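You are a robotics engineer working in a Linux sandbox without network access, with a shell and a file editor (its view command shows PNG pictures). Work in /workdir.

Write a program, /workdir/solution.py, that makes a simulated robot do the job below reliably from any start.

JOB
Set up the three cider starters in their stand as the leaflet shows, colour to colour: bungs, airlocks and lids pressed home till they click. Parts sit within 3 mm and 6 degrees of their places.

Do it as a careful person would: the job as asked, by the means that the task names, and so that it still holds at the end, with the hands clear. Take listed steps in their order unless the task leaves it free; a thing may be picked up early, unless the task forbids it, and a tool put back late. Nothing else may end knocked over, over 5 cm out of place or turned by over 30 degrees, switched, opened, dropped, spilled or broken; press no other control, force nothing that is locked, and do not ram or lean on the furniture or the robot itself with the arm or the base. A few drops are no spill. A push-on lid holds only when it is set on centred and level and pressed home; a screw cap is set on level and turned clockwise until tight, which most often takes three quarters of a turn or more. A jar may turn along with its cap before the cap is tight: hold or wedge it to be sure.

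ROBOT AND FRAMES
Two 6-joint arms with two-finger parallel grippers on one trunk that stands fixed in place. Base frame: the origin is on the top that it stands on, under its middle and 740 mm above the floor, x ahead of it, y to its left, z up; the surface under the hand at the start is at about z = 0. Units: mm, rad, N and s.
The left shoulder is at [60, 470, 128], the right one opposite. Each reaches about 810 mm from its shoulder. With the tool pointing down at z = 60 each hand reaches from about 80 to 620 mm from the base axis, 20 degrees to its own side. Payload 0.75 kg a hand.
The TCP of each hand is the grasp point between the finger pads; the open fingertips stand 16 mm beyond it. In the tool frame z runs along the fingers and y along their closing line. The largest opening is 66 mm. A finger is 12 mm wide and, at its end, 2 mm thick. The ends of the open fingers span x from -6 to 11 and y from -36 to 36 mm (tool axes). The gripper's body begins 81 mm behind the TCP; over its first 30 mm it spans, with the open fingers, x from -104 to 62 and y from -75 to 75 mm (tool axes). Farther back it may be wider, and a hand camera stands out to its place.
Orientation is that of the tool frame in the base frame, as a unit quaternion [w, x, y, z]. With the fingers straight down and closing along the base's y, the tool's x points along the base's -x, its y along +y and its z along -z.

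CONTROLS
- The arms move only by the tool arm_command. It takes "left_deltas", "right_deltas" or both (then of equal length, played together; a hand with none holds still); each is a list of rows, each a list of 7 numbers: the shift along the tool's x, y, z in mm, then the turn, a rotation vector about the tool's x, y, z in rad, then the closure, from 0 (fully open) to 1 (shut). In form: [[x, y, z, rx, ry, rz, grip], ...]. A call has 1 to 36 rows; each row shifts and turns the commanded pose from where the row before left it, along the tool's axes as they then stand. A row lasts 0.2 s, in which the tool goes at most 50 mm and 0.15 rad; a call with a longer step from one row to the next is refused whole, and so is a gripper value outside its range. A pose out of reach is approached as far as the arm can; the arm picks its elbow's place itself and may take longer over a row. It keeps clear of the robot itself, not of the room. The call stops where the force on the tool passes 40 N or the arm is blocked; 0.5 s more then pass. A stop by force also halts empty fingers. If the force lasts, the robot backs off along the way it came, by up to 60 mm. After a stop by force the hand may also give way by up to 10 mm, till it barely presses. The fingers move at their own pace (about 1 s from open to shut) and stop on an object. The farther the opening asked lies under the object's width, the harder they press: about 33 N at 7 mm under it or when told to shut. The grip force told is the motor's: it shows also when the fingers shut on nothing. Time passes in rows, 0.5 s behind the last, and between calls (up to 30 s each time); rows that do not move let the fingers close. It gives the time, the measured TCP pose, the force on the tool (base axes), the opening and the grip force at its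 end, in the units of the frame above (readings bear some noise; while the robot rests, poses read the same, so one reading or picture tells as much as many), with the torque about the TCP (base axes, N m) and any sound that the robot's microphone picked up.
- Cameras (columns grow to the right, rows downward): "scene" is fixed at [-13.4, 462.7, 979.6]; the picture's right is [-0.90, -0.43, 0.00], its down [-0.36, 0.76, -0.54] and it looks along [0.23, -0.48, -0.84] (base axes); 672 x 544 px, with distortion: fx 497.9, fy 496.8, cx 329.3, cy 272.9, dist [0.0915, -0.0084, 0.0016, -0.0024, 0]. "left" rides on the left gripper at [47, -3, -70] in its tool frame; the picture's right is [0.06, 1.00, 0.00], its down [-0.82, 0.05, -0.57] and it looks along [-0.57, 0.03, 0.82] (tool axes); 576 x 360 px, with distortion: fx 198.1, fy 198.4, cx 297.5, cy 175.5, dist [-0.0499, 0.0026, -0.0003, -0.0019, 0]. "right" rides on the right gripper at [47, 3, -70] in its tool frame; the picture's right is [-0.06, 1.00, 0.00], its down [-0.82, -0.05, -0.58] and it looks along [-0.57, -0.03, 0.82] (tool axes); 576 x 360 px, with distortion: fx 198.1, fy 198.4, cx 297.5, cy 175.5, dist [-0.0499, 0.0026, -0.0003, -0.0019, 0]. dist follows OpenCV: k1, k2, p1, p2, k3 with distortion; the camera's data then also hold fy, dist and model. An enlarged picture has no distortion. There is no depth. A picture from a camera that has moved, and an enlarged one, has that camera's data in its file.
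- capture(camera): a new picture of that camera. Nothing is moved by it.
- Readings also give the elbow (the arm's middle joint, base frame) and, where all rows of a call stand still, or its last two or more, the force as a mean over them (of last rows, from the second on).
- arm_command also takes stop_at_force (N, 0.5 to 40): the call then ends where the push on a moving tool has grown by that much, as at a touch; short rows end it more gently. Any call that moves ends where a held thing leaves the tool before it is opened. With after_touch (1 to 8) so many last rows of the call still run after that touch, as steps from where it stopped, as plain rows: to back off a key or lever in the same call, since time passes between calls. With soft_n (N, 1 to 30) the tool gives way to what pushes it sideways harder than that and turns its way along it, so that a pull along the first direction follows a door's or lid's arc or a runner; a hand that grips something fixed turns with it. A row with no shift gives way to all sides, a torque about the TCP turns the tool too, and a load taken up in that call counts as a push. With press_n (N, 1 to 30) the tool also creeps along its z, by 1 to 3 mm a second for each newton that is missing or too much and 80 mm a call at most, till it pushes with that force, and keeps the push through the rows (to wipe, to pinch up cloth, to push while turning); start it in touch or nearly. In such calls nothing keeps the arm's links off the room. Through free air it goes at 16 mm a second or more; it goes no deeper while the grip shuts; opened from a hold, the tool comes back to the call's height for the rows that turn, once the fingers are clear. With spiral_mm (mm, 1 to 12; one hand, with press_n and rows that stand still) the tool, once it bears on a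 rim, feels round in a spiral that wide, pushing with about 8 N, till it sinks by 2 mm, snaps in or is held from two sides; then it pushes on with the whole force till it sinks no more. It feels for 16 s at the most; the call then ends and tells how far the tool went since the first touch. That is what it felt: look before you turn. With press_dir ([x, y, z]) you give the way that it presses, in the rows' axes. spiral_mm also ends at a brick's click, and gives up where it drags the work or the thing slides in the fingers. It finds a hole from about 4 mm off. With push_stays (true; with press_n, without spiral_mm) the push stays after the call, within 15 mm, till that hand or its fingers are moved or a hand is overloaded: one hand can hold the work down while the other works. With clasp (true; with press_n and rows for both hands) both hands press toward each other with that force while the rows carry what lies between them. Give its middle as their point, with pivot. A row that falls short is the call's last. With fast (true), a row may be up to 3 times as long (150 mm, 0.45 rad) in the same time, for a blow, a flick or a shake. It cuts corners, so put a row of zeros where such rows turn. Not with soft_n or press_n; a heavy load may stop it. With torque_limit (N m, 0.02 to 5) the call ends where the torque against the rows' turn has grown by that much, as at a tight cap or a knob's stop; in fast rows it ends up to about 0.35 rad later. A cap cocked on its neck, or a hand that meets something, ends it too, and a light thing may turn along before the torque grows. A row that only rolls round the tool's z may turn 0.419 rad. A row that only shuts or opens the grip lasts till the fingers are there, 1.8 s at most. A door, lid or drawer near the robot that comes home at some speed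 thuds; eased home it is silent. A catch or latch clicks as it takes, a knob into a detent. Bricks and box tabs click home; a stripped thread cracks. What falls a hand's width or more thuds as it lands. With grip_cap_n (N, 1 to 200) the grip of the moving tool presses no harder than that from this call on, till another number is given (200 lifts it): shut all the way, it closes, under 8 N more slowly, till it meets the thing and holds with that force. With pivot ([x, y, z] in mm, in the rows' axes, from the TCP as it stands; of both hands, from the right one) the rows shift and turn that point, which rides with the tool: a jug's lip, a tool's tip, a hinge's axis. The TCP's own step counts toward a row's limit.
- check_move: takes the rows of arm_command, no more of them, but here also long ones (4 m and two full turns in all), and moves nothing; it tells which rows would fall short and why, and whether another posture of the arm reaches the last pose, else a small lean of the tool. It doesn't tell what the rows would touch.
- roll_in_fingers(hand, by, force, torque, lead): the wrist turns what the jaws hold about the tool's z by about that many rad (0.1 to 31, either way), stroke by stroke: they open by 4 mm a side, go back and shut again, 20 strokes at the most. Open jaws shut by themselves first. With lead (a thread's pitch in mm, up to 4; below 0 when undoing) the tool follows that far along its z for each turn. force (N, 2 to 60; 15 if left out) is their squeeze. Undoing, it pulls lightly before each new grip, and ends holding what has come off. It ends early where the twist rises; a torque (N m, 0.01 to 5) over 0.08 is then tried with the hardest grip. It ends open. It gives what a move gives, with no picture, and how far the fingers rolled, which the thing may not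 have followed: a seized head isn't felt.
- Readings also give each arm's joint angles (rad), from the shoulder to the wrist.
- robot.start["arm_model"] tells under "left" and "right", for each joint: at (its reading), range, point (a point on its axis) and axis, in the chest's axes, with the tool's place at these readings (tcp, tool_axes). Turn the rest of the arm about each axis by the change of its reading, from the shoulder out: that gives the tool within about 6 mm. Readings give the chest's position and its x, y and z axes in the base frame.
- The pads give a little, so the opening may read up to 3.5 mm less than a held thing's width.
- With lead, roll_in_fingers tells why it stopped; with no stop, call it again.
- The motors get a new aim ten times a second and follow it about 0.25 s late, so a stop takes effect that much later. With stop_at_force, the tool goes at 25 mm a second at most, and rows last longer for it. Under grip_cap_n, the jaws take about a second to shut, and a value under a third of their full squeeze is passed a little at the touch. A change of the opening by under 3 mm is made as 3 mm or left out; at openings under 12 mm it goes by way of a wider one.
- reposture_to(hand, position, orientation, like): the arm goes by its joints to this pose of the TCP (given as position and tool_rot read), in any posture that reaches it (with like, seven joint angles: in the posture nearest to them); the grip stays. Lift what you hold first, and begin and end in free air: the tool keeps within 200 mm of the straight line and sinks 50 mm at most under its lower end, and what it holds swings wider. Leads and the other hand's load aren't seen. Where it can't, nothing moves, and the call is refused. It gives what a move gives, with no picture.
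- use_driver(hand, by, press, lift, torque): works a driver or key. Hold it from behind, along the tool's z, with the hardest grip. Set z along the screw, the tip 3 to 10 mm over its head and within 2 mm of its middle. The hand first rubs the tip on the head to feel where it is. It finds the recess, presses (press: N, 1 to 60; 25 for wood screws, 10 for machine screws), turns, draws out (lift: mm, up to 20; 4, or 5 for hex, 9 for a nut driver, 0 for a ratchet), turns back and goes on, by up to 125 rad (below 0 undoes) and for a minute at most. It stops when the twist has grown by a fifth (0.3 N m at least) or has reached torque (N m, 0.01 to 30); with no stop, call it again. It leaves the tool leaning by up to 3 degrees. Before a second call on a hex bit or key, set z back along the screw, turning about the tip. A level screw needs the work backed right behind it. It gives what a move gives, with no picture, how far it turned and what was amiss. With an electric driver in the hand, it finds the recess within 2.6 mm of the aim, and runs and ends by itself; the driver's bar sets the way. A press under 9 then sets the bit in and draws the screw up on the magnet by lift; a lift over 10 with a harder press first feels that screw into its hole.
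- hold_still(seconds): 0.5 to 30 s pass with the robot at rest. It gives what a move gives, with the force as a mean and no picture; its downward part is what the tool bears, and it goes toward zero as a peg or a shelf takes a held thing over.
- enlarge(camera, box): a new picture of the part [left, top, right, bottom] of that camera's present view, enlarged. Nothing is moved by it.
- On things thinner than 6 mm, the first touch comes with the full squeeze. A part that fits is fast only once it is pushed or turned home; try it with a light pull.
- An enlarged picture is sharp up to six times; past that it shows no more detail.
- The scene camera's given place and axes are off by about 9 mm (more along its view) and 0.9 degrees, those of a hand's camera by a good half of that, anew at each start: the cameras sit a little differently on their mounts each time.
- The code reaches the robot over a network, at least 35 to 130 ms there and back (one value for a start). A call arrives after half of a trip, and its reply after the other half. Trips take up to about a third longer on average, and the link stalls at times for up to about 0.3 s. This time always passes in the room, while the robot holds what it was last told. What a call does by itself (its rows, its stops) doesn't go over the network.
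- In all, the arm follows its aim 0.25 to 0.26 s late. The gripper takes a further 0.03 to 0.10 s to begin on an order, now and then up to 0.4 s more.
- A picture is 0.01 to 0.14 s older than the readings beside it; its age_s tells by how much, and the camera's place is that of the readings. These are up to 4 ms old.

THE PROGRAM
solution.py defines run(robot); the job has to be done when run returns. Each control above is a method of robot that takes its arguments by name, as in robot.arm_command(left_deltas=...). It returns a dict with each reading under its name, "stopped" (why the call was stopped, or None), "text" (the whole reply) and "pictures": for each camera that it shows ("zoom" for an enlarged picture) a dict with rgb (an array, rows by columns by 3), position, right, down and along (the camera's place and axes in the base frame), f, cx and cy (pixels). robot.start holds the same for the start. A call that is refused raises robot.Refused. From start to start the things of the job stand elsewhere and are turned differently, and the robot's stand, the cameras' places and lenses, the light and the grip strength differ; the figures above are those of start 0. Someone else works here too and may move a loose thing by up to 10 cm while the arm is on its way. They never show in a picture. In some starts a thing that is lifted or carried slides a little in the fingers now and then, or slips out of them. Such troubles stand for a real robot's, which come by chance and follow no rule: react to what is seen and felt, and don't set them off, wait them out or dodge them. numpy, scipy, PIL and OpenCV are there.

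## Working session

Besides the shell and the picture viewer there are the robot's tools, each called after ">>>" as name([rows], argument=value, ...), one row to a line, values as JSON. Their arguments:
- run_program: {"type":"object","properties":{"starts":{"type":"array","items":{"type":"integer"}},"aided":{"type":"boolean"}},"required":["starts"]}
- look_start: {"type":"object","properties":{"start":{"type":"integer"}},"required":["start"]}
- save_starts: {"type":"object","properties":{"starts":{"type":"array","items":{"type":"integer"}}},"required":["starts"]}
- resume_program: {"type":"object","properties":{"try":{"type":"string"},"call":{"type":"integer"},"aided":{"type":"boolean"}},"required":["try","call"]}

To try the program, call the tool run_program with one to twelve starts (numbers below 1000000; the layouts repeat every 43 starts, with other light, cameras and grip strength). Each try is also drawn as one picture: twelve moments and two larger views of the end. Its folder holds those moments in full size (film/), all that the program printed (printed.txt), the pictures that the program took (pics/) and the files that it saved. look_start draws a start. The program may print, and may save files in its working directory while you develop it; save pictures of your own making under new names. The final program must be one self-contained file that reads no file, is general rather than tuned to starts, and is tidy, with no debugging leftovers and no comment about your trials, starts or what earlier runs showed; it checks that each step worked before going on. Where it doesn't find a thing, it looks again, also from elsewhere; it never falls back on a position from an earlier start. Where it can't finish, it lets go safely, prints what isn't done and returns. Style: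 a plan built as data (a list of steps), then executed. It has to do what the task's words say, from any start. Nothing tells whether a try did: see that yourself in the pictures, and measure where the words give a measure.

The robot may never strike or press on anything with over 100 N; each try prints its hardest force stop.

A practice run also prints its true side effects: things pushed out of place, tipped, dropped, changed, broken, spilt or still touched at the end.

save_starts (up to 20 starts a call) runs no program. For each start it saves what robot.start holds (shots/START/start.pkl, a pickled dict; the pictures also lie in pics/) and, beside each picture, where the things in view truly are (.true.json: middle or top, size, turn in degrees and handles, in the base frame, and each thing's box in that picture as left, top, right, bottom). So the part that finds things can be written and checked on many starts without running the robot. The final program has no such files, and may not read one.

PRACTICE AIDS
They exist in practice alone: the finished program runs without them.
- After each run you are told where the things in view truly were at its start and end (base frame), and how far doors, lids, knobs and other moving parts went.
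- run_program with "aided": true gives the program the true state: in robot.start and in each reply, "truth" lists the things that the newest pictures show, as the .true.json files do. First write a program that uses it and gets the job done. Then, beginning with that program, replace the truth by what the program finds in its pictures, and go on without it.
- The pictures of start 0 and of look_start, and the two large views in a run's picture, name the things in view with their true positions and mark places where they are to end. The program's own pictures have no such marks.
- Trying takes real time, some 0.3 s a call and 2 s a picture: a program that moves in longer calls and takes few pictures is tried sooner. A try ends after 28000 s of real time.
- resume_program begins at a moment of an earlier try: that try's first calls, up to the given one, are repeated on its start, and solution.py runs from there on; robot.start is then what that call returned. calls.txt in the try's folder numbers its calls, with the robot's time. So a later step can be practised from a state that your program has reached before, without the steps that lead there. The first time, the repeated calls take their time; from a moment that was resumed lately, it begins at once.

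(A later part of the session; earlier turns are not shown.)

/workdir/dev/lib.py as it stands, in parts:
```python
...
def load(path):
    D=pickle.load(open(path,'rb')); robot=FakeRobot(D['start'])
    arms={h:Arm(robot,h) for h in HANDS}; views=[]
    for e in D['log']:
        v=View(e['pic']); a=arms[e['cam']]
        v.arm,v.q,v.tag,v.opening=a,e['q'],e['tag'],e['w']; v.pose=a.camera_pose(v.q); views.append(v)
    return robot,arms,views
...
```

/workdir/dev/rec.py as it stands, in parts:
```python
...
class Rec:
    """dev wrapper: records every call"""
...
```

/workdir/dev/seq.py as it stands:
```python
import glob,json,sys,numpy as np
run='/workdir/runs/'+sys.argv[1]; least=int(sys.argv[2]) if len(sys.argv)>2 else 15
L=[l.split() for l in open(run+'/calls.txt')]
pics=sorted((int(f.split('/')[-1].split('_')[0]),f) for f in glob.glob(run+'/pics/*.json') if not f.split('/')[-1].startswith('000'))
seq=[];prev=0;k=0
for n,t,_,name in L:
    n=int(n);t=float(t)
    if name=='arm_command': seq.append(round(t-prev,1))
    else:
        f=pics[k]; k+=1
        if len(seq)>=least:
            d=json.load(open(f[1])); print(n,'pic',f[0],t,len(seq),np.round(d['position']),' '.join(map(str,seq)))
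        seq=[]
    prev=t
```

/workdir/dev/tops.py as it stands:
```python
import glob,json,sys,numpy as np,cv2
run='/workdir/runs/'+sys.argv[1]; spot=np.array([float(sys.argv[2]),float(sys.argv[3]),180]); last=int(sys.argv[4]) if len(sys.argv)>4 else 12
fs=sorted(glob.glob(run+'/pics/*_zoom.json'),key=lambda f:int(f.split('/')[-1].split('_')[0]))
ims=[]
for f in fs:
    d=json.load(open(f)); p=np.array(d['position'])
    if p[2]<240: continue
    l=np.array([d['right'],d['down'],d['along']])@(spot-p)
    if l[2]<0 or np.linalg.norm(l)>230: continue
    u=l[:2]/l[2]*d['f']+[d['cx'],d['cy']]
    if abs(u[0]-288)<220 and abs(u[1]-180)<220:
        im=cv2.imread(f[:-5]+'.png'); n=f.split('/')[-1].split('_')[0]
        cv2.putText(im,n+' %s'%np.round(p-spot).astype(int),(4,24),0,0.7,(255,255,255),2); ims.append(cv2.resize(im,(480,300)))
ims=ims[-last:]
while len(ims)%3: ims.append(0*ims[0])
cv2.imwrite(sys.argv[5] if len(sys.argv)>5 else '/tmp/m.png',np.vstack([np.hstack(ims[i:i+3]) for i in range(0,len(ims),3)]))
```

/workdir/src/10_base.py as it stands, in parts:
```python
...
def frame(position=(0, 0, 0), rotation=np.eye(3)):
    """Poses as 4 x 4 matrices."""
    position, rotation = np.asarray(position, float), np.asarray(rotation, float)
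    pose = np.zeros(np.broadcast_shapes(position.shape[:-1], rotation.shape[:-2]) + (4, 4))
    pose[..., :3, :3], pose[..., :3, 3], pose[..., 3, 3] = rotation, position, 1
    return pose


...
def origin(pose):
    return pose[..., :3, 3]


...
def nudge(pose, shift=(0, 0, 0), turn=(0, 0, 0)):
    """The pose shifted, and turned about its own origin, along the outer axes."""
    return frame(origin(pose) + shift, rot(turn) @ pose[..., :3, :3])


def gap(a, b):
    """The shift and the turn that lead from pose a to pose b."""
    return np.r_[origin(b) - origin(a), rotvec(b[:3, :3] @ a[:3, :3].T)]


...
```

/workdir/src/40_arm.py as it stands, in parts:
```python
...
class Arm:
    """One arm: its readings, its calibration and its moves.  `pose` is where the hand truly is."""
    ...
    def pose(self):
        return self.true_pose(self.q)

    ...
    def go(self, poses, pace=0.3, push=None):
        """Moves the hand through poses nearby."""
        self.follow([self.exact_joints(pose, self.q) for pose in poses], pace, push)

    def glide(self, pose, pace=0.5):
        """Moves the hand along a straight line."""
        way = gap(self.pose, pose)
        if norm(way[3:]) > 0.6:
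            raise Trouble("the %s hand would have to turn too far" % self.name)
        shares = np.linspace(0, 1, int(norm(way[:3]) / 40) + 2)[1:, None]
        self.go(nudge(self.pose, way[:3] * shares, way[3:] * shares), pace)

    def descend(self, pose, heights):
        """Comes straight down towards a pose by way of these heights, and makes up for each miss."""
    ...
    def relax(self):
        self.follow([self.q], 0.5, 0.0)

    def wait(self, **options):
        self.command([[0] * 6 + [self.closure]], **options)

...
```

```bash
cd /workdir && python3 dev/seq.py 046_start409 0 | tail -32; cat dev/full.py; cat dev/rec.py; cat build.sh
```

```text
628 pic 674 722.3 0 [228. -43. 129.] 
635 pic 681 727.6 6 [232. -47. 107.] 1.1 0.8 1.0 0.8 0.7 0.8
646 pic 692 738.0 10 [235. -47. 130.] 1.1 0.8 1.0 0.7 0.8 0.8 2.2 0.8 1.4 0.7
649 pic 695 743.9 2 [305. 205. 322.] 5.1 0.8
650 pic 696 744.1 0 [305. 205. 322.] 
651 pic 697 744.2 0 [305. 205. 322.] 
652 pic 698 744.3 0 [305. 205. 322.] 
658 pic 704 748.9 5 [305. 205. 265.] 1.3 0.8 0.8 0.8 0.8
666 pic 713 756.4 7 [305. 203. 330.] 1.2 1.0 1.4 0.8 1.4 0.9 0.7
685 pic 732 773.7 18 [307. 203. 327.] 1.3 1.0 0.8 0.8 0.8 0.8 0.8 0.8 0.8 0.8 0.8 0.8 1.8 0.8 1.2 1.0 1.4 0.7
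689 pic 736 779.9 3 [139. -61. 130.] 1.6 3.7 0.8
690 pic 737 780.1 0 [139. -61. 130.] 
696 pic 743 784.4 5 [140. -62. 106.] 1.1 0.8 0.8 0.7 0.8
703 pic 750 792.1 6 [143. -61. 128.] 1.1 1.0 2.4 0.7 1.6 0.8
706 pic 754 799.3 2 [398. 208. 314.] 6.3 0.8
707 pic 755 799.4 0 [398. 208. 314.] 
708 pic 756 799.5 0 [398. 208. 314.] 
709 pic 757 799.7 0 [398. 208. 314.] 
716 pic 764 805.2 6 [399. 206. 262.] 1.2 1.0 0.8 0.8 0.8 0.8
724 pic 772 812.8 7 [402. 205. 326.] 1.2 1.0 1.4 0.8 1.5 0.9 0.8
743 pic 791 829.7 18 [399. 205. 325.] 1.5 0.8 0.8 0.8 1.0 0.8 0.9 0.8 0.8 0.9 0.8 0.8 0.8 0.9 1.2 1.0 1.4 0.8
747 pic 795 837.9 3 [144. 100.  98.] 1.8 5.5 0.8
748 pic 796 838.1 0 [144. 100.  98.] 
751 pic 799 840.0 2 [142.  99.  75.] 1.1 0.8
758 pic 807 846.9 6 [140. 100. 101.] 1.1 0.8 2.0 0.7 1.4 0.8
761 pic 810 854.5 2 [208. 241. 286.] 6.7 0.8
762 pic 811 854.6 0 [208. 241. 286.] 
766 pic 815 857.5 3 [207. 236. 243.] 1.3 0.8 0.8
769 pic 818 859.6 2 [218. 236. 260.] 1.2 0.8
776 pic 825 864.9 6 [208. 235. 231.] 1.0 0.8 0.8 0.9 0.9 0.8
784 pic 833 874.6 7 [223. 211. 326.] 1.3 2.0 1.4 0.8 1.6 1.7 0.8
796 pic 845 885.2 11 [224. 211. 323.] 1.4 0.8 0.8 0.8 0.8 0.8 0.8 1.2 1.0 1.4 0.7

# ---- dev instrumentation
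import json
DEV=type('D',(),{})(); DEV.R=None; DEV.G=frame(); DEV.lines=[]; DEV.truth={}; DEV.seen=[]
def note(*a):
    DEV.lines.append('%4d t%4.0f '%(len(DEV.R.log),DEV.R.t)+' '.join(str(x) for x in a))
def true_of(t,near=None):
    for e in DEV.R.log[:-12:-1]:
        c=[x for k,cc,x in truth_list(e['reply']) if (k,cc)==(t.kind,t.colour)]
        if c:
            x=min(c,key=lambda x:0 if near is None else norm(np.array(x['centre'])-near))
            return np.array(x['centre']),x['tilt']
    return np.full(3,np.nan),-1
def vs(t,pose):
    if pose is None: return 'lost'
    p=origin(DEV.G@pose); c,tilt=true_of(t,p)
    return 'est-true %s tilt %.0f/%s true %s'%((p-c).round(1),np.degrees(np.arccos(np.clip(pose[2,2],-1,1))),tilt,c)
def wrap_(cls,name,before=None,after=None):
    f=getattr(cls,name)
    def g(self,*a,**k):
        if before: before(self,*a,**k)
        try: r=f(self,*a,**k)
        except Trouble as e:
            if after and name.startswith('see_'): after(self,None,*a,**k)
            raise
        if after: after(self,r,*a,**k)
        return r
    setattr(cls,name,g)
_fit=fit_shape
def fit_shape(views,edges,colour,guess,*a,**k):
    r=_fit(views,edges,colour,guess,*a,**k); DEV.fit=r
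    if DEV.R and DEV.R.tag and len(views)==1 and DEV.R.log[-1]['name'] in('capture','enlarge') and DEV.inside:
        DEV.R.log[-1].setdefault('fits',[]).append(dict(pose=views[0].pose,edges=[(e.points,e.ink,e.inner,e.seen_from) for e in edges],colour=colour,guess=guess,fit=r.pose,support=r.support,blocked=np.packbits(views[0].ink['blocked']>0),light=views[0].light))
    return r
DEV.inside=False
def tag(s): DEV.R.tag=s; DEV.inside=True
def sup():
    DEV.inside=False; F=DEV.R.log[-1].get('fits') or [dict(support=-1)]
    return 'sup %.2f/%.2f'%(F[0]['support'],max(f['support'] for f in F))
def lean_(hand): return round(np.degrees(np.arctan2(-hand[2,0],-hand[2,2])))
wrap_(Job,'see_part',lambda s,a,t,r:(tag('part %s'%t),setattr(DEV,'p0',t.pose)),lambda s,f,a,t,r:note('  see_part',t,sup(),'moved',None if t.pose is None else gap(DEV.p0,t.pose)[:3].round(1),vs(t,t.pose)))
wrap_(Job,'see_held',lambda s,a:(tag('held %s'%a.held),setattr(DEV,'p0',a.in_hand)),lambda s,f,a:note('  see_held',a.held,sup(),'w',a.opening,'dG',(origin(a.in_hand)-origin(DEV.p0)).round(1),np.degrees(swing(axis(DEV.p0),axis(a.in_hand))).round(0),vs(a.held,a.pose@a.in_hand)))
wrap_(Job,'see_stand',lambda s,a:tag('stand'),lambda s,f,a:note('  see_stand',sup(),vs(s.world.stand,s.world.stand.pose)))
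wrap_(Job,'see_starter',lambda s,a,c:(tag('top %s'%s.world.starter(c)[-1]),setattr(DEV,'top',s.world.starter(c)[-1]),setattr(DEV,'p0',s.world.feet[c])),lambda s,f,a,c:note('  see_starter',DEV.top,sup(),'moved',(s.world.feet[c]-DEV.p0).round(1),vs(DEV.top,DEV.top.pose)))
for n in ('pick','finish','search'): wrap_(Job,n,lambda s,t,*a,n=n:(note(n.upper(),t,*a),setattr(DEV.R,'tag',n+' '+str(t))))
wrap_(Job,'put',lambda s,a,*r:(note('PUT',a.held,*r,a.name,'lean',a.grip.lean,lean_(inverse(a.in_hand))),setattr(DEV.R,'tag','put '+str(a.held))))
class Abort(BaseException): pass
DEV.mishaps=0; DEV.limit=10; DEV.tmax=2600
def _rec(s,a):
    if a.name!='left': return
    DEV.inside=False
    note('RECOVER',sys.exc_info()[1]); DEV.mishaps+=1
    if not isinstance(sys.exc_info()[1],Trouble): print(traceback.format_exc()[-900:])
    if DEV.mishaps>=DEV.limit: raise Abort()
wrap_(Job,'recover',_rec)
def _time(s,*a,**k):
    if DEV.R.t>DEV.tmax: raise Abort()
wrap_(Job,'travel',_time)
wrap_(Job,'travel',None,lambda s,r,a,g:note('  at',a.name,origin(a.pose).round(0),'q',a.q.round(2),'miss',gap(a.true_pose(g),a.pose)[:3].round(1)))
wrap_(Arm,'descend',None,lambda s,r,p,h:note('    descend',h[-1],'miss',gap(nudge(p,h[-1]*Z),s.pose)[:3].round(1),np.degrees(gap(p,s.pose)[3:]).round(1)))
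def _sunk(s,r,p,st,push=0.):
    e=DEV.R.log[-1]['reply']; t=s.held
    note('    sink %.1f push %.0f'%(st,push),'off',gap(p,s.pose)[:3].round(1),np.degrees(gap(p,s.pose)[3:]).round(1),'Fz',e[s.name+'_force'][2],e.get('heard',''))
wrap_(Arm,'sink',None,_sunk)
wrap_(Job,'spot_part',lambda s,a,v,t:tag('spot %s'%t),lambda s,f,a,v,t:note('  spot',t,sup(),'lost' if t.lost else vs(t,t.pose)))
wrap_(Job,'see_table',lambda s,a:setattr(DEV.R,'tag','table'))
_bell=bell_showing
def bell_showing(v,f):
    r=_bell(v,f); note('    white',r); return r
def _cmd(s,r,rows,**k):
    if r['stopped'] or r.get('heard'): note('    !!',s.name,r['stopped'],r.get('heard'),'F',r[s.name+'_force'],'w',s.opening)
wrap_(Arm,'command',None,_cmd)
def _surveyed(w,r): DEV.G=check_world(w,dict(truth=list({(x['name'],tuple(x['centre'])):x for e in DEV.R.log for x in e['reply'].get('truth') or []}.values())))
wrap_(World,'first_survey',None,_surveyed)
import sys
_run=run
def run(robot):
    R=DEV.R=Rec(robot)
    try: _run(R)
    except Abort: print('ABORT')
    except Exception: print(traceback.format_exc()[-1500:])
    finally:
        print('calls',len(R.log),'t',R.t)
        open('trace.txt','w').write('\n'.join(DEV.lines)+'\n')
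        for e in R.log:
            for p in e['reply'].get('pictures',{}).values(): p['jpg']=cv2.imencode('.webp',np.asarray(p.pop('rgb')),[cv2.IMWRITE_WEBP_QUALITY,95])[1]
        R.save(G=DEV.G)

import pickle, time, traceback
np.set_printoptions(suppress=True, linewidth=200, precision=2)
class Rec:
    """dev wrapper: records every call"""
    def __init__(s, robot): s.robot=robot; s.start=robot.start; s.Refused=robot.Refused; s.log=[]; s.tag=''; s.truth={}; s.t=0
    def __getattr__(s, name):
        def f(**k):
            r=getattr(s.robot,name)(**k)
            s.t=r.get('t',s.t)
            s.log.append(dict(name=name,args=k,reply=r,tag=s.tag))
            return r
        return f
    def save(s, **more):
        pickle.dump(dict(start=s.start,log=s.log,**more),open('log.pkl','wb'))
def truth_list(start):
    out=[]
    for t in start.get('truth') or []:
        n=t['name']; w=n.split()
        kind={'bottle stand':'stand','float bell':'bell','airlock holder':'holder','leaflet':'leaflet'}.get(n) or {'bottle':'bottle','bung':'bung','airlock':'airlock','lid':'lid'}.get(w[-1])
        out.append((kind,w[0] if w[0] in COLOURS else ('white' if kind=='bell' else None),t))
    return out
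def check_world(w,start):
    T=truth_list(start); A=[];B=[];N=[]
    for t in w.parts+[w.stand]:
        cand=[np.array(x['centre'][:2]) for k,c,x in T if k==t.kind and c==t.colour]
        if t.lost: print('   MISSING',t)
        elif cand: A.append(origin(t.pose)[:2]); B.append(min(cand,key=lambda p:norm(p-A[-1]))); N.append(str(t))
    if not A: return frame()
    A=np.array(A);B=np.array(B); ok=norm(A-B)<40
    for _ in range(2):
        a,b=A[ok]-A[ok].mean(0),B[ok]-B[ok].mean(0); th=np.arctan2((a[:,0]*b[:,1]-a[:,1]*b[:,0]).sum(),(a*b).sum())
        R=rot(th*Z)[:2,:2]; t=B[ok].mean(0)-R@A[ok].mean(0); e=norm(A@R.T+t-B); ok=e<6
    print('gauge',t.round(1),np.degrees(th).round(2),'err',e.round(1),'BAD' if e.max()>5 else '',[n for n,x in zip(N,e) if x>5],'walls',w.walls,'holder',None if w.holder.pose is None else origin(w.holder.pose)[:2],'leaflet',None if w.leaflet.pose is None else origin(w.leaflet.pose)[:2])
    return frame(np.r_[t,0],rot(th*Z))
#!/bin/bash
# ./build.sh -> final; ./build.sh dev/x.py -> with dev recorder and x.py
cd /workdir; if [ $# -gt 0 ]; then cat src/*.py dev/rec.py "$@" > solution.py; else cat src/*.py > solution.py; fi
python3 -m py_compile solution.py && rm -rf __pycache__
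```

```bash
cd /workdir; cat > solution.py <<'E'
def show(robot, label):
    seen = {}
    for r in (robot.capture(camera="left"), robot.enlarge(camera="left", box=[190, 20, 390, 145]), robot.enlarge(camera="left", box=[190, 100, 390, 225]), robot.capture(camera="scene")):
        for t in r.get("truth") or []:
            if abs(t["centre"][0] - 256) < 30 and abs(t["centre"][1] - 170) < 30:
                seen[t["name"]] = (t["centre"], t.get("tilt"))
    print(label, seen)
def run(robot):
    s = robot.start
    print(list(s)[:8], s.get("left_position"), s.get("left_gripper_width"))
    r = robot.hold_still(seconds=0.5)
    print(r["left_position"], r["left_tool_rot"], r["left_gripper_width"], r["left_force"])
    show(robot, "now")
    if 35 < r["left_gripper_width"] < 45:
        r = robot.arm_command(left_deltas=[[0] * 6 + [1 - 57 / 66]], grip_cap_n=200)
        print(r["t"], r["left_position"], r["left_gripper_width"], r["left_force"], r.get("heard"))
        show(robot, "open")
E
```

```text
(no output)
```

>>> resume_program(try="046_start409", call=776, aided=true)

```text
start 409: the program ran to its end; ended at 869 s after 10 calls; force stops 0; side effects: none; picture: runs/047_start409/film.png
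truly, at the start (base frame, mm): bottle stand middle [351.0, 166.0, 16.0], turned 0.0 degrees; yellow starter bottle middle [308.0, 445.0, 61.0], turned 176.0 degrees; float bell middle [204.0, -8.0, 17.0], turned -96.0 degrees; green starter bottle middle [547.0, 480.0, 61.0], turned 148.0 degrees; float bell middle [388.0, 77.0, 17.0], turned -38.0 degrees; red starter bottle middle [397.0, 306.0, 61.0], turned -139.0 degrees; float bell middle [216.0, -210.0, 17.0], turned 74.0 degrees; yellow bung middle [187.0, 257.0, 13.0], turned -118.0 degrees; yellow airlock middle [508.0, -255.0, 17.0], turned -169.0 degrees; yellow airlock lid middle [87.0, 42.0, 6.0], turned 103.0 degrees; green bung middle [248.0, 372.0, 13.0], turned 38.0 degrees; green airlock middle [559.0, -95.0, 17.0], turned -138.0 degrees; green airlock lid middle [249.0, -101.0, 6.0], turned 52.0 degrees; red bung middle [216.0, 452.0, 13.0], turned -128.0 degrees; red airlock middle [295.0, 41.0, 17.0], turned -160.0 degrees; red airlock lid middle [150.0, -118.0, 6.0], turned 23.0 degrees
truly, at the end (base frame, mm): bottle stand middle [351.0, 166.0, 16.0], turned 0.0 degrees; yellow starter bottle middle [256.0, 170.0, 69.0], turned 130.0 degrees; green starter bottle middle [351.0, 169.0, 69.0], turned 117.0 degrees; red starter bottle middle [447.0, 170.0, 69.0], turned -151.0 degrees; yellow bung middle [256.0, 170.0, 131.0], turned -88.0 degrees; yellow airlock middle [256.0, 170.0, 157.0], turned -138.0 degrees; yellow airlock lid middle [256.0, 170.0, 190.0], turned 179.0 degrees; green bung middle [351.0, 169.0, 131.0], turned 26.0 degrees; green airlock middle [351.0, 169.0, 157.0], turned -73.0 degrees; green airlock lid middle [351.0, 169.0, 189.0], turned 90.0 degrees; red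 bung middle [447.0, 170.0, 131.0], turned 49.0 degrees; red airlock middle [447.0, 170.0, 157.0], turned 119.0 degrees; red airlock lid middle [447.0, 170.0, 189.0], turned 66.0 degrees; airlock holder middle [440.0, -150.0, 13.0], turned -90.0 degrees; leaflet middle [661.0, 179.0, 133.0], turned -94.0 degrees
['stopped', 'text', 't', 'left_position', 'left_tool_rot', 'left_force', 'left_moment', 'left_gripper_width'] [252.8, 168.2, 206.4] 40.5
[252.6, 169.1, 204.3] [0.284, 0.453, 0.828, -0.168] 40.3 [-0.9, -0.6, 9.6]
now {'yellow starter bottle': ([256.0, 170.0, 69.0], 0), 'float bell': ([258.0, 167.0, 165.0], 0), 'yellow bung': ([256.0, 169.0, 131.0], 0), 'yellow airlock': ([256.0, 169.0, 157.0], 0), 'yellow airlock lid': ([256.0, 169.0, 190.0], 0)}
868.3 [252.4, 168.8, 204.5] 57.4 [-0.1, -2.5, 1.4] None
open {'yellow starter bottle': ([256.0, 170.0, 69.0], 0), 'float bell': ([257.0, 167.0, 165.0], 0), 'yellow bung': ([256.0, 170.0, 131.0], 0), 'yellow airlock': ([256.0, 170.0, 157.0], 0), 'yellow airlock lid': ([256.0, 170.0, 190.0], 0)}
```

```bash
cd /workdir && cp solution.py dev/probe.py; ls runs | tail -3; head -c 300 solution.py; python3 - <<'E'
import cv2,numpy as np,glob
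ims=[]
for n in (810,811,815,818,825,833):
    f=glob.glob('/workdir/runs/046_start409/pics/%03d_*.png'%n)[0]
    im=cv2.imread(f); cv2.putText(im,str(n),(4,24),0,0.8,(255,255,255),2); ims.append(cv2.resize(im,(512,320)))
cv2.imwrite('/tmp/m.png',np.vstack([np.hstack(ims[i:i+3]) for i in range(0,6,3)]))
E
```

```text
046_start422
046_start423
047_start409
def show(robot, label):
    seen = {}
    for r in (robot.capture(camera="left"), robot.enlarge(camera="left", box=[190, 20, 390, 145]), robot.enlarge(camera="left", box=[190, 100, 390, 225]), robot.capture(camera="scene")):
        for t in r.get("truth") or []:
            if abs(t["centre"][0] - 
```

View /tmp/m.png

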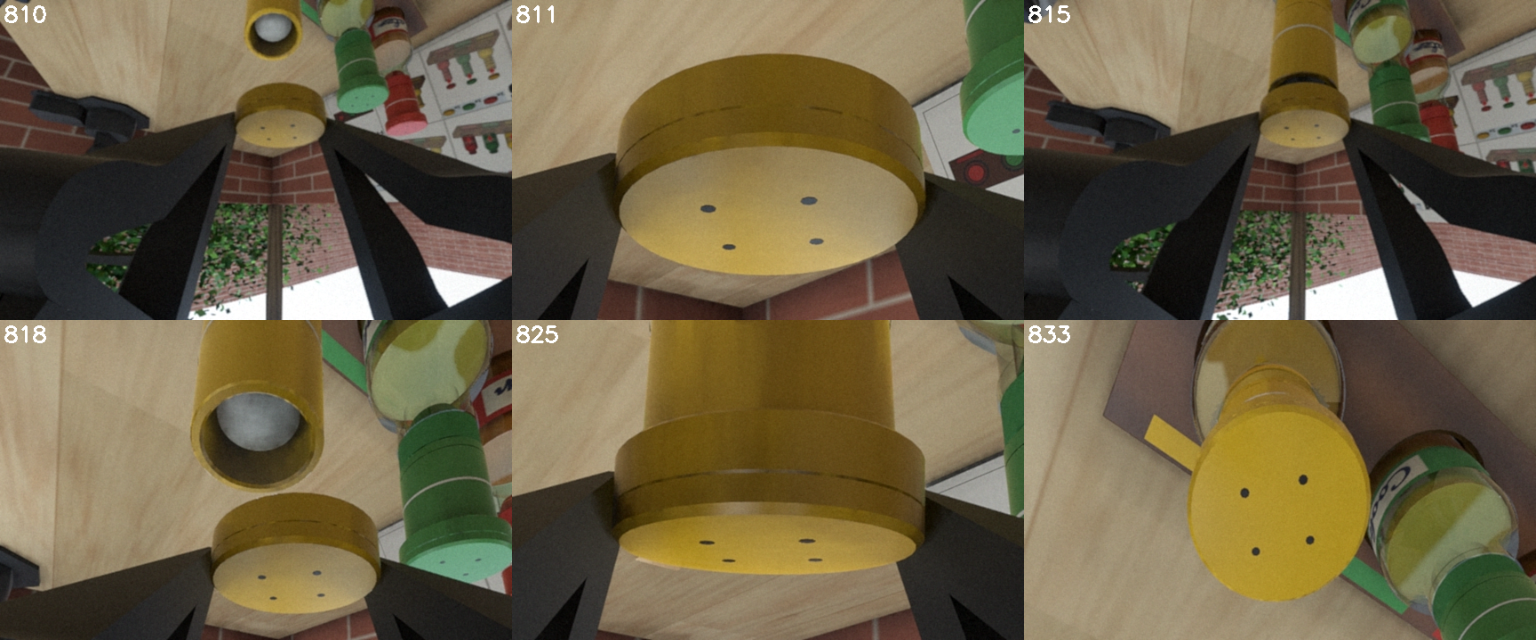

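>>> resume_program(try="046_start409", call=769, aided=true)

```text
start 409: the program ran to its end; ended at 863 s after 10 calls; force stops 0; side effects: none; picture: runs/048_start409/film.png
truly, at the start (base frame, mm): bottle stand middle [351.0, 166.0, 16.0], turned 0.0 degrees; yellow starter bottle middle [308.0, 445.0, 61.0], turned 176.0 degrees; float bell middle [204.0, -8.0, 17.0], turned -96.0 degrees; green starter bottle middle [547.0, 480.0, 61.0], turned 148.0 degrees; float bell middle [388.0, 77.0, 17.0], turned -38.0 degrees; red starter bottle middle [397.0, 306.0, 61.0], turned -139.0 degrees; float bell middle [216.0, -210.0, 17.0], turned 74.0 degrees; yellow bung middle [187.0, 257.0, 13.0], turned -118.0 degrees; yellow airlock middle [508.0, -255.0, 17.0], turned -169.0 degrees; yellow airlock lid middle [87.0, 42.0, 6.0], turned 103.0 degrees; green bung middle [248.0, 372.0, 13.0], turned 38.0 degrees; green airlock middle [559.0, -95.0, 17.0], turned -138.0 degrees; green airlock lid middle [249.0, -101.0, 6.0], turned 52.0 degrees; red bung middle [216.0, 452.0, 13.0], turned -128.0 degrees; red airlock middle [295.0, 41.0, 17.0], turned -160.0 degrees; red airlock lid middle [150.0, -118.0, 6.0], turned 23.0 degrees
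truly, at the end (base frame, mm): bottle stand middle [351.0, 166.0, 16.0], turned 0.0 degrees; yellow starter bottle middle [255.0, 170.0, 69.0], turned 131.0 degrees; green starter bottle middle [351.0, 169.0, 69.0], turned 117.0 degrees; float bell middle [254.0, 171.0, 165.0], turned -65.0 degrees; red starter bottle middle [447.0, 170.0, 69.0], turned -151.0 degrees; yellow bung middle [255.0, 170.0, 131.0], turned -88.0 degrees; yellow airlock middle [255.0, 170.0, 157.0], turned -137.0 degrees; yellow airlock lid middle [286.0, 130.0, 38.0], turned -61.0 degrees; green bung middle [351.0, 169.0, 131.0], turned 26.0 degrees; green airlock middle [351.0, 169.0, 157.0], turned -73.0 degrees; green airlock lid middle [351.0, 169.0, 189.0], turned 90.0 degrees; red bung middle [447.0, 170.0, 131.0], turned 49.0 degrees; red airlock middle [447.0, 170.0, 157.0], turned 119.0 degrees; red airlock lid middle [447.0, 170.0, 189.0], turned 66.0 degrees; airlock holder middle [440.0, -150.0, 13.0], turned -90.0 degrees; leaflet middle [661.0, 179.0, 133.0], turned -94.0 degrees
['stopped', 'text', 't', 'left_position', 'left_tool_rot', 'left_force', 'left_moment', 'left_gripper_width'] [264.1, 169.5, 234.7] 40.5
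[264.3, 169.3, 235.0] [0.288, 0.453, 0.828, -0.165] 40.5 [-5.6, 5.2, -5.1]
now {'yellow starter bottle': ([255.0, 170.0, 69.0], 0), 'float bell': ([254.0, 171.0, 165.0], 0), 'yellow bung': ([255.0, 170.0, 131.0], 0), 'yellow airlock': ([255.0, 170.0, 157.0], 0), 'yellow airlock lid': ([267.0, 170.0, 220.0], 1)}
863.0 [264.1, 169.9, 234.7] 57.4 [0.3, 1.7, -1.8] None
open {'yellow starter bottle': ([255.0, 170.0, 69.0], 0), 'float bell': ([254.0, 171.0, 165.0], 0), 'yellow bung': ([255.0, 170.0, 131.0], 0), 'yellow airlock': ([255.0, 170.0, 157.0], 0)}
```

>>> save_starts(starts=[409])

```text
shots/409: start.pkl, pics/000_scene.true.json, pics/000_right.true.json, pics/000_left.true.json
```

```bash
cd /workdir; cat > dev/seat.py <<'E'

# ---- experiment: lower the held lid onto the cup again and again
def run(robot):
    now = robot.start; R = Rec(robot); R.start = pickle.load(open('/workdir/shots/409/start.pkl', 'rb'))
    arm = Arm(R, 'left'); arm.closure = 1.0; arm.wait()
    def truth():
        r = R.enlarge(camera='left', box=[190, 5, 390, 130])
        T = {t['name'].split()[-1]: np.r_[t['centre'], t['tilt']] for t in r['truth'] if abs(t['centre'][0] - 256) < 30 and abs(t['centre'][1] - 170) < 30}
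        return T
    def gentle(pose, height, push, step, pace):
        left = arm.pose[2, 3] - pose[2, 3]; slow = 0
        for _ in range(12):
            miss = 0.6 * gap(arm.pose, pose); before = left
            arm.go([nudge(arm.pose, np.r_[miss[:2], -np.clip(left - height, 1, step)], miss[3:])], pace, push)
            left = arm.pose[2, 3] - pose[2, 3]; trail.append(gap(pose, arm.pose)[:3].round(1).tolist())
            if left < height + 0.7 or before - left < 0.7: break
    turn = arm.pose[:3, :3]; T = truth(); out = np.array([0.63, -0.78, 0]); side = np.cross(Z, out)
    for m in MISSES:
        for mode in MODES:
            trail = []
            hand = frame(origin(arm.pose) + np.r_[T['airlock'][:2], 189] - T['lid'][:3] + m[0] * out + m[1] * side, turn)
            arm.descend(hand, (9.5,)); first = gap(hand, arm.pose)[:3]
            gentle(hand, 1, *mode); U = truth()
            arm.relax(); arm.glide(nudge(hand, 22 * Z), 0.4); arm.wait(); V = truth()
            rel = lambda S: (S['bell'] - S['airlock'])[:2].astype(int) if 'bell' in S and 'airlock' in S else None
            print(m, mode, 'bell', rel(T), rel(U), rel(V), 'cup', (U['airlock'] - T['airlock']).astype(int)[[0, 1, 3]], 'lid z', U['lid'][2:], 'z', [t[2] for t in trail], 'snap' * arm.clicked)
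            T = V
            if arm.clicked or not 38 < arm.opening < 43: return
MISSES = [(0, 0), (2, 0), (-2, 0), (0, 2), (0, -2), (1.2, 0), (-1.2, 0), (0, 1.2), (0, -1.2), (3, 0), (-3, 0)]
MODES = [(2, 6, 0.3), (1, 2, 0.1)]
E
./build.sh dev/seat.py
```

```text
(no output)
```

>>> resume_program(try="046_start409", call=769, aided=true)

```text
start 409: the program ran to its end; ended at 961 s after 145 calls; force stops 0; side effects: starter russet lid is still touched; picture: runs/050_start409/film.png
truly, at the start (base frame, mm): bottle stand middle [351.0, 166.0, 16.0], turned 0.0 degrees; yellow starter bottle middle [308.0, 445.0, 61.0], turned 176.0 degrees; float bell middle [204.0, -8.0, 17.0], turned -96.0 degrees; green starter bottle middle [547.0, 480.0, 61.0], turned 148.0 degrees; float bell middle [388.0, 77.0, 17.0], turned -38.0 degrees; red starter bottle middle [397.0, 306.0, 61.0], turned -139.0 degrees; float bell middle [216.0, -210.0, 17.0], turned 74.0 degrees; yellow bung middle [187.0, 257.0, 13.0], turned -118.0 degrees; yellow airlock middle [508.0, -255.0, 17.0], turned -169.0 degrees; yellow airlock lid middle [87.0, 42.0, 6.0], turned 103.0 degrees; green bung middle [248.0, 372.0, 13.0], turned 38.0 degrees; green airlock middle [559.0, -95.0, 17.0], turned -138.0 degrees; green airlock lid middle [249.0, -101.0, 6.0], turned 52.0 degrees; red bung middle [216.0, 452.0, 13.0], turned -128.0 degrees; red airlock middle [295.0, 41.0, 17.0], turned -160.0 degrees; red airlock lid middle [150.0, -118.0, 6.0], turned 23.0 degrees
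truly, at the end (base frame, mm): bottle stand middle [351.0, 166.0, 16.0], turned 0.0 degrees; yellow starter bottle middle [256.0, 171.0, 69.0], turned 131.0 degrees; green starter bottle middle [351.0, 169.0, 69.0], turned 117.0 degrees; float bell middle [256.0, 171.0, 165.0], turned -65.0 degrees; red starter bottle middle [447.0, 170.0, 69.0], turned -151.0 degrees; yellow bung middle [256.0, 171.0, 131.0], turned -87.0 degrees; yellow airlock middle [256.0, 171.0, 157.0], turned -137.0 degrees; yellow airlock lid middle [256.0, 172.0, 212.0], turned -171.0 degrees; green bung middle [351.0, 169.0, 131.0], turned 26.0 degrees; green airlock middle [351.0, 169.0, 157.0], turned -73.0 degrees; green airlock lid middle [351.0, 169.0, 189.0], turned 90.0 degrees; red bung middle [447.0, 170.0, 131.0], turned 49.0 degrees; red airlock middle [447.0, 170.0, 157.0], turned 119.0 degrees; red airlock lid middle [447.0, 170.0, 189.0], turned 66.0 degrees; airlock holder middle [440.0, -150.0, 13.0], turned -90.0 degrees; leaflet middle [661.0, 179.0, 133.0], turned -94.0 degrees
(0, 0) (2, 6, 0.3) bell [-1  1] [-1  1] [0 1] cup [-1  1  0] lid z [190.   0.] z [1.4] 
(0, 0) (1, 2, 0.1) bell [0 1] [0 0] [0 1] cup [0 0 0] lid z [190.   0.] z [6.0, 2.8, 1.1] 
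(2, 0) (2, 6, 0.3) bell [0 1] [0 0] [0 1] cup [0 0 0] lid z [194.   9.] z [4.8, 4.4] 
(2, 0) (1, 2, 0.1) bell [0 1] [0 1] [0 1] cup [0 0 0] lid z [194.  10.] z [6.3, 5.5, 5.3] 
(-2, 0) (2, 6, 0.3) bell [0 1] [-1  0] [0 1] cup [1 0 0] lid z [192.  14.] z [6.1, 2.6, 2.5] 
(-2, 0) (1, 2, 0.1) bell [0 1] [0 1] [0 1] cup [1 0 0] lid z [193.  12.] z [6.3, 4.1, 3.8] 
(0, 2) (2, 6, 0.3) bell [0 1] [0 0] [1 1] cup [0 1 0] lid z [193.   7.] z [4.9, 2.6, 1.6] 
(0, 2) (1, 2, 0.1) bell [1 1] [1 0] [1 1] cup [0 0 0] lid z [194.   6.] z [6.8, 5.0, 4.9] 
(0, -2) (2, 6, 0.3) bell [1 1] [1 1] [1 1] cup [0 0 0] lid z [194.   4.] z [4.0, 2.2, 1.4] 
(0, -2) (1, 2, 0.1) bell [1 1] [0 1] [1 0] cup [ 1 -1  1] lid z [194.   6.] z [5.7, 5.0] 
(1.2, 0) (2, 6, 0.3) bell [1 0] [0 1] [1 0] cup [1 0 0] lid z [191.   5.] z [1.1] 
(1.2, 0) (1, 2, 0.1) bell [1 0] [0 0] [1 0] cup [1 0 1] lid z [193.  10.] z [5.4, 3.9, 3.6] 
(-1.2, 0) (2, 6, 0.3) bell [1 0] [0 0] [0 1] cup [1 1 0] lid z [192.  14.] z [2.0, 1.4] 
(-1.2, 0) (1, 2, 0.1) bell [0 1] [1 1] [ 0 -1] cup [-1  1  0] lid z [191.   5.] z [8.0, 3.6, 1.8, 0.8] 
(0, 1.2) (2, 6, 0.3) bell [ 0 -1] [ 0 -1] [0 0] cup [0 0 0] lid z [194.   3.] z [2.9, 2.5]
```

```bash
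cd /workdir && ./build.sh && cmp solution.py old/solution_045.py && cmp solution.py runs/046_start423/solution.py && echo "final restored" && grep -c -E "open\(|pickle|truth" solution.py; tail -3 runs/050_start409/printed.txt; for r in runs/045_* runs/046_*; do echo "$r: $(tr '\n' ';' < $r/printed.txt)"; done
```

```text
final restored
0
(-1.2, 0) (2, 6, 0.3) bell [1 0] [0 0] [0 1] cup [1 1 0] lid z [192.  14.] z [2.0, 1.4] 
(-1.2, 0) (1, 2, 0.1) bell [0 1] [1 1] [ 0 -1] cup [-1  1  0] lid z [191.   5.] z [8.0, 3.6, 1.8, 0.8] 
(0, 1.2) (2, 6, 0.3) bell [ 0 -1] [ 0 -1] [0 0] cup [0 0 0] lid z [194.   3.] z [2.9, 2.5] 
runs/045_start205: All three starters are set up.;
runs/045_start209: Trouble: the green airlock is not where it was;All three starters are set up.;
runs/045_start301: Trouble: the red bung has been moved;All three starters are set up.;
runs/045_start304: All three starters are set up.;
runs/045_start308: All three starters are set up.;
runs/045_start312: All three starters are set up.;
runs/045_start318: All three starters are set up.;
runs/045_start321: Trouble: the yellow lid is not where it was;All three starters are set up.;
runs/045_start324: All three starters are set up.;
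runs/045_start327: All three starters are set up.;
runs/045_start330: All three starters are set up.;
runs/045_start342: All three starters are set up.;
runs/046_start408: All three starters are set up.;
runs/046_start409: Trouble: the red bung is not where it was;All three starters are set up.;
runs/046_start411: Trouble: the green bottle slid in the fingers;Trouble: the yellow airlock has been moved;All three starters are set up.;
runs/046_start412: All three starters are set up.;
runs/046_start414: Trouble: the yellow bung does not go in;Trouble: the yellow bung turned in the fingers;Trouble: the bell is not where it was;Trouble: the red lid slid in the fingers;All three starters are set up.;
runs/046_start415: Trouble: the yellow bung slid in the fingers;Trouble: the red lid has been moved;All three starters are set up.;
runs/046_start417: All three starters are set up.;
runs/046_start418: Trouble: the green bung is not where it was;All three starters are set up.;
runs/046_start419: All three starters are set up.;
runs/046_start421: Trouble: the green bung is not where it was;All three starters are set up.;
runs/046_start422: All three starters are set up.;
runs/046_start423: All three starters are set up.;
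```

View /workdir/runs/046_start414/film.png

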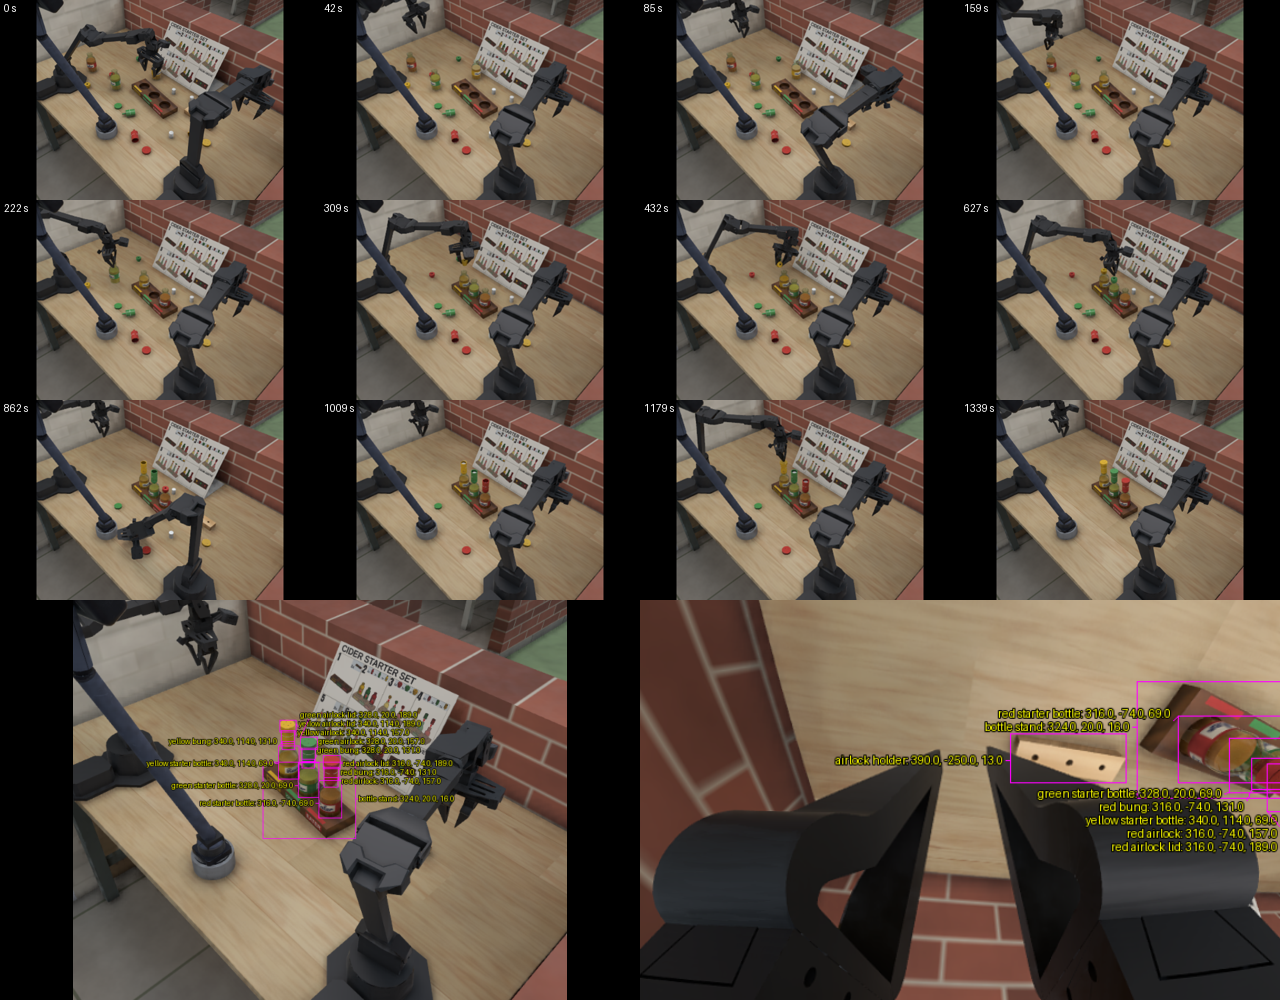

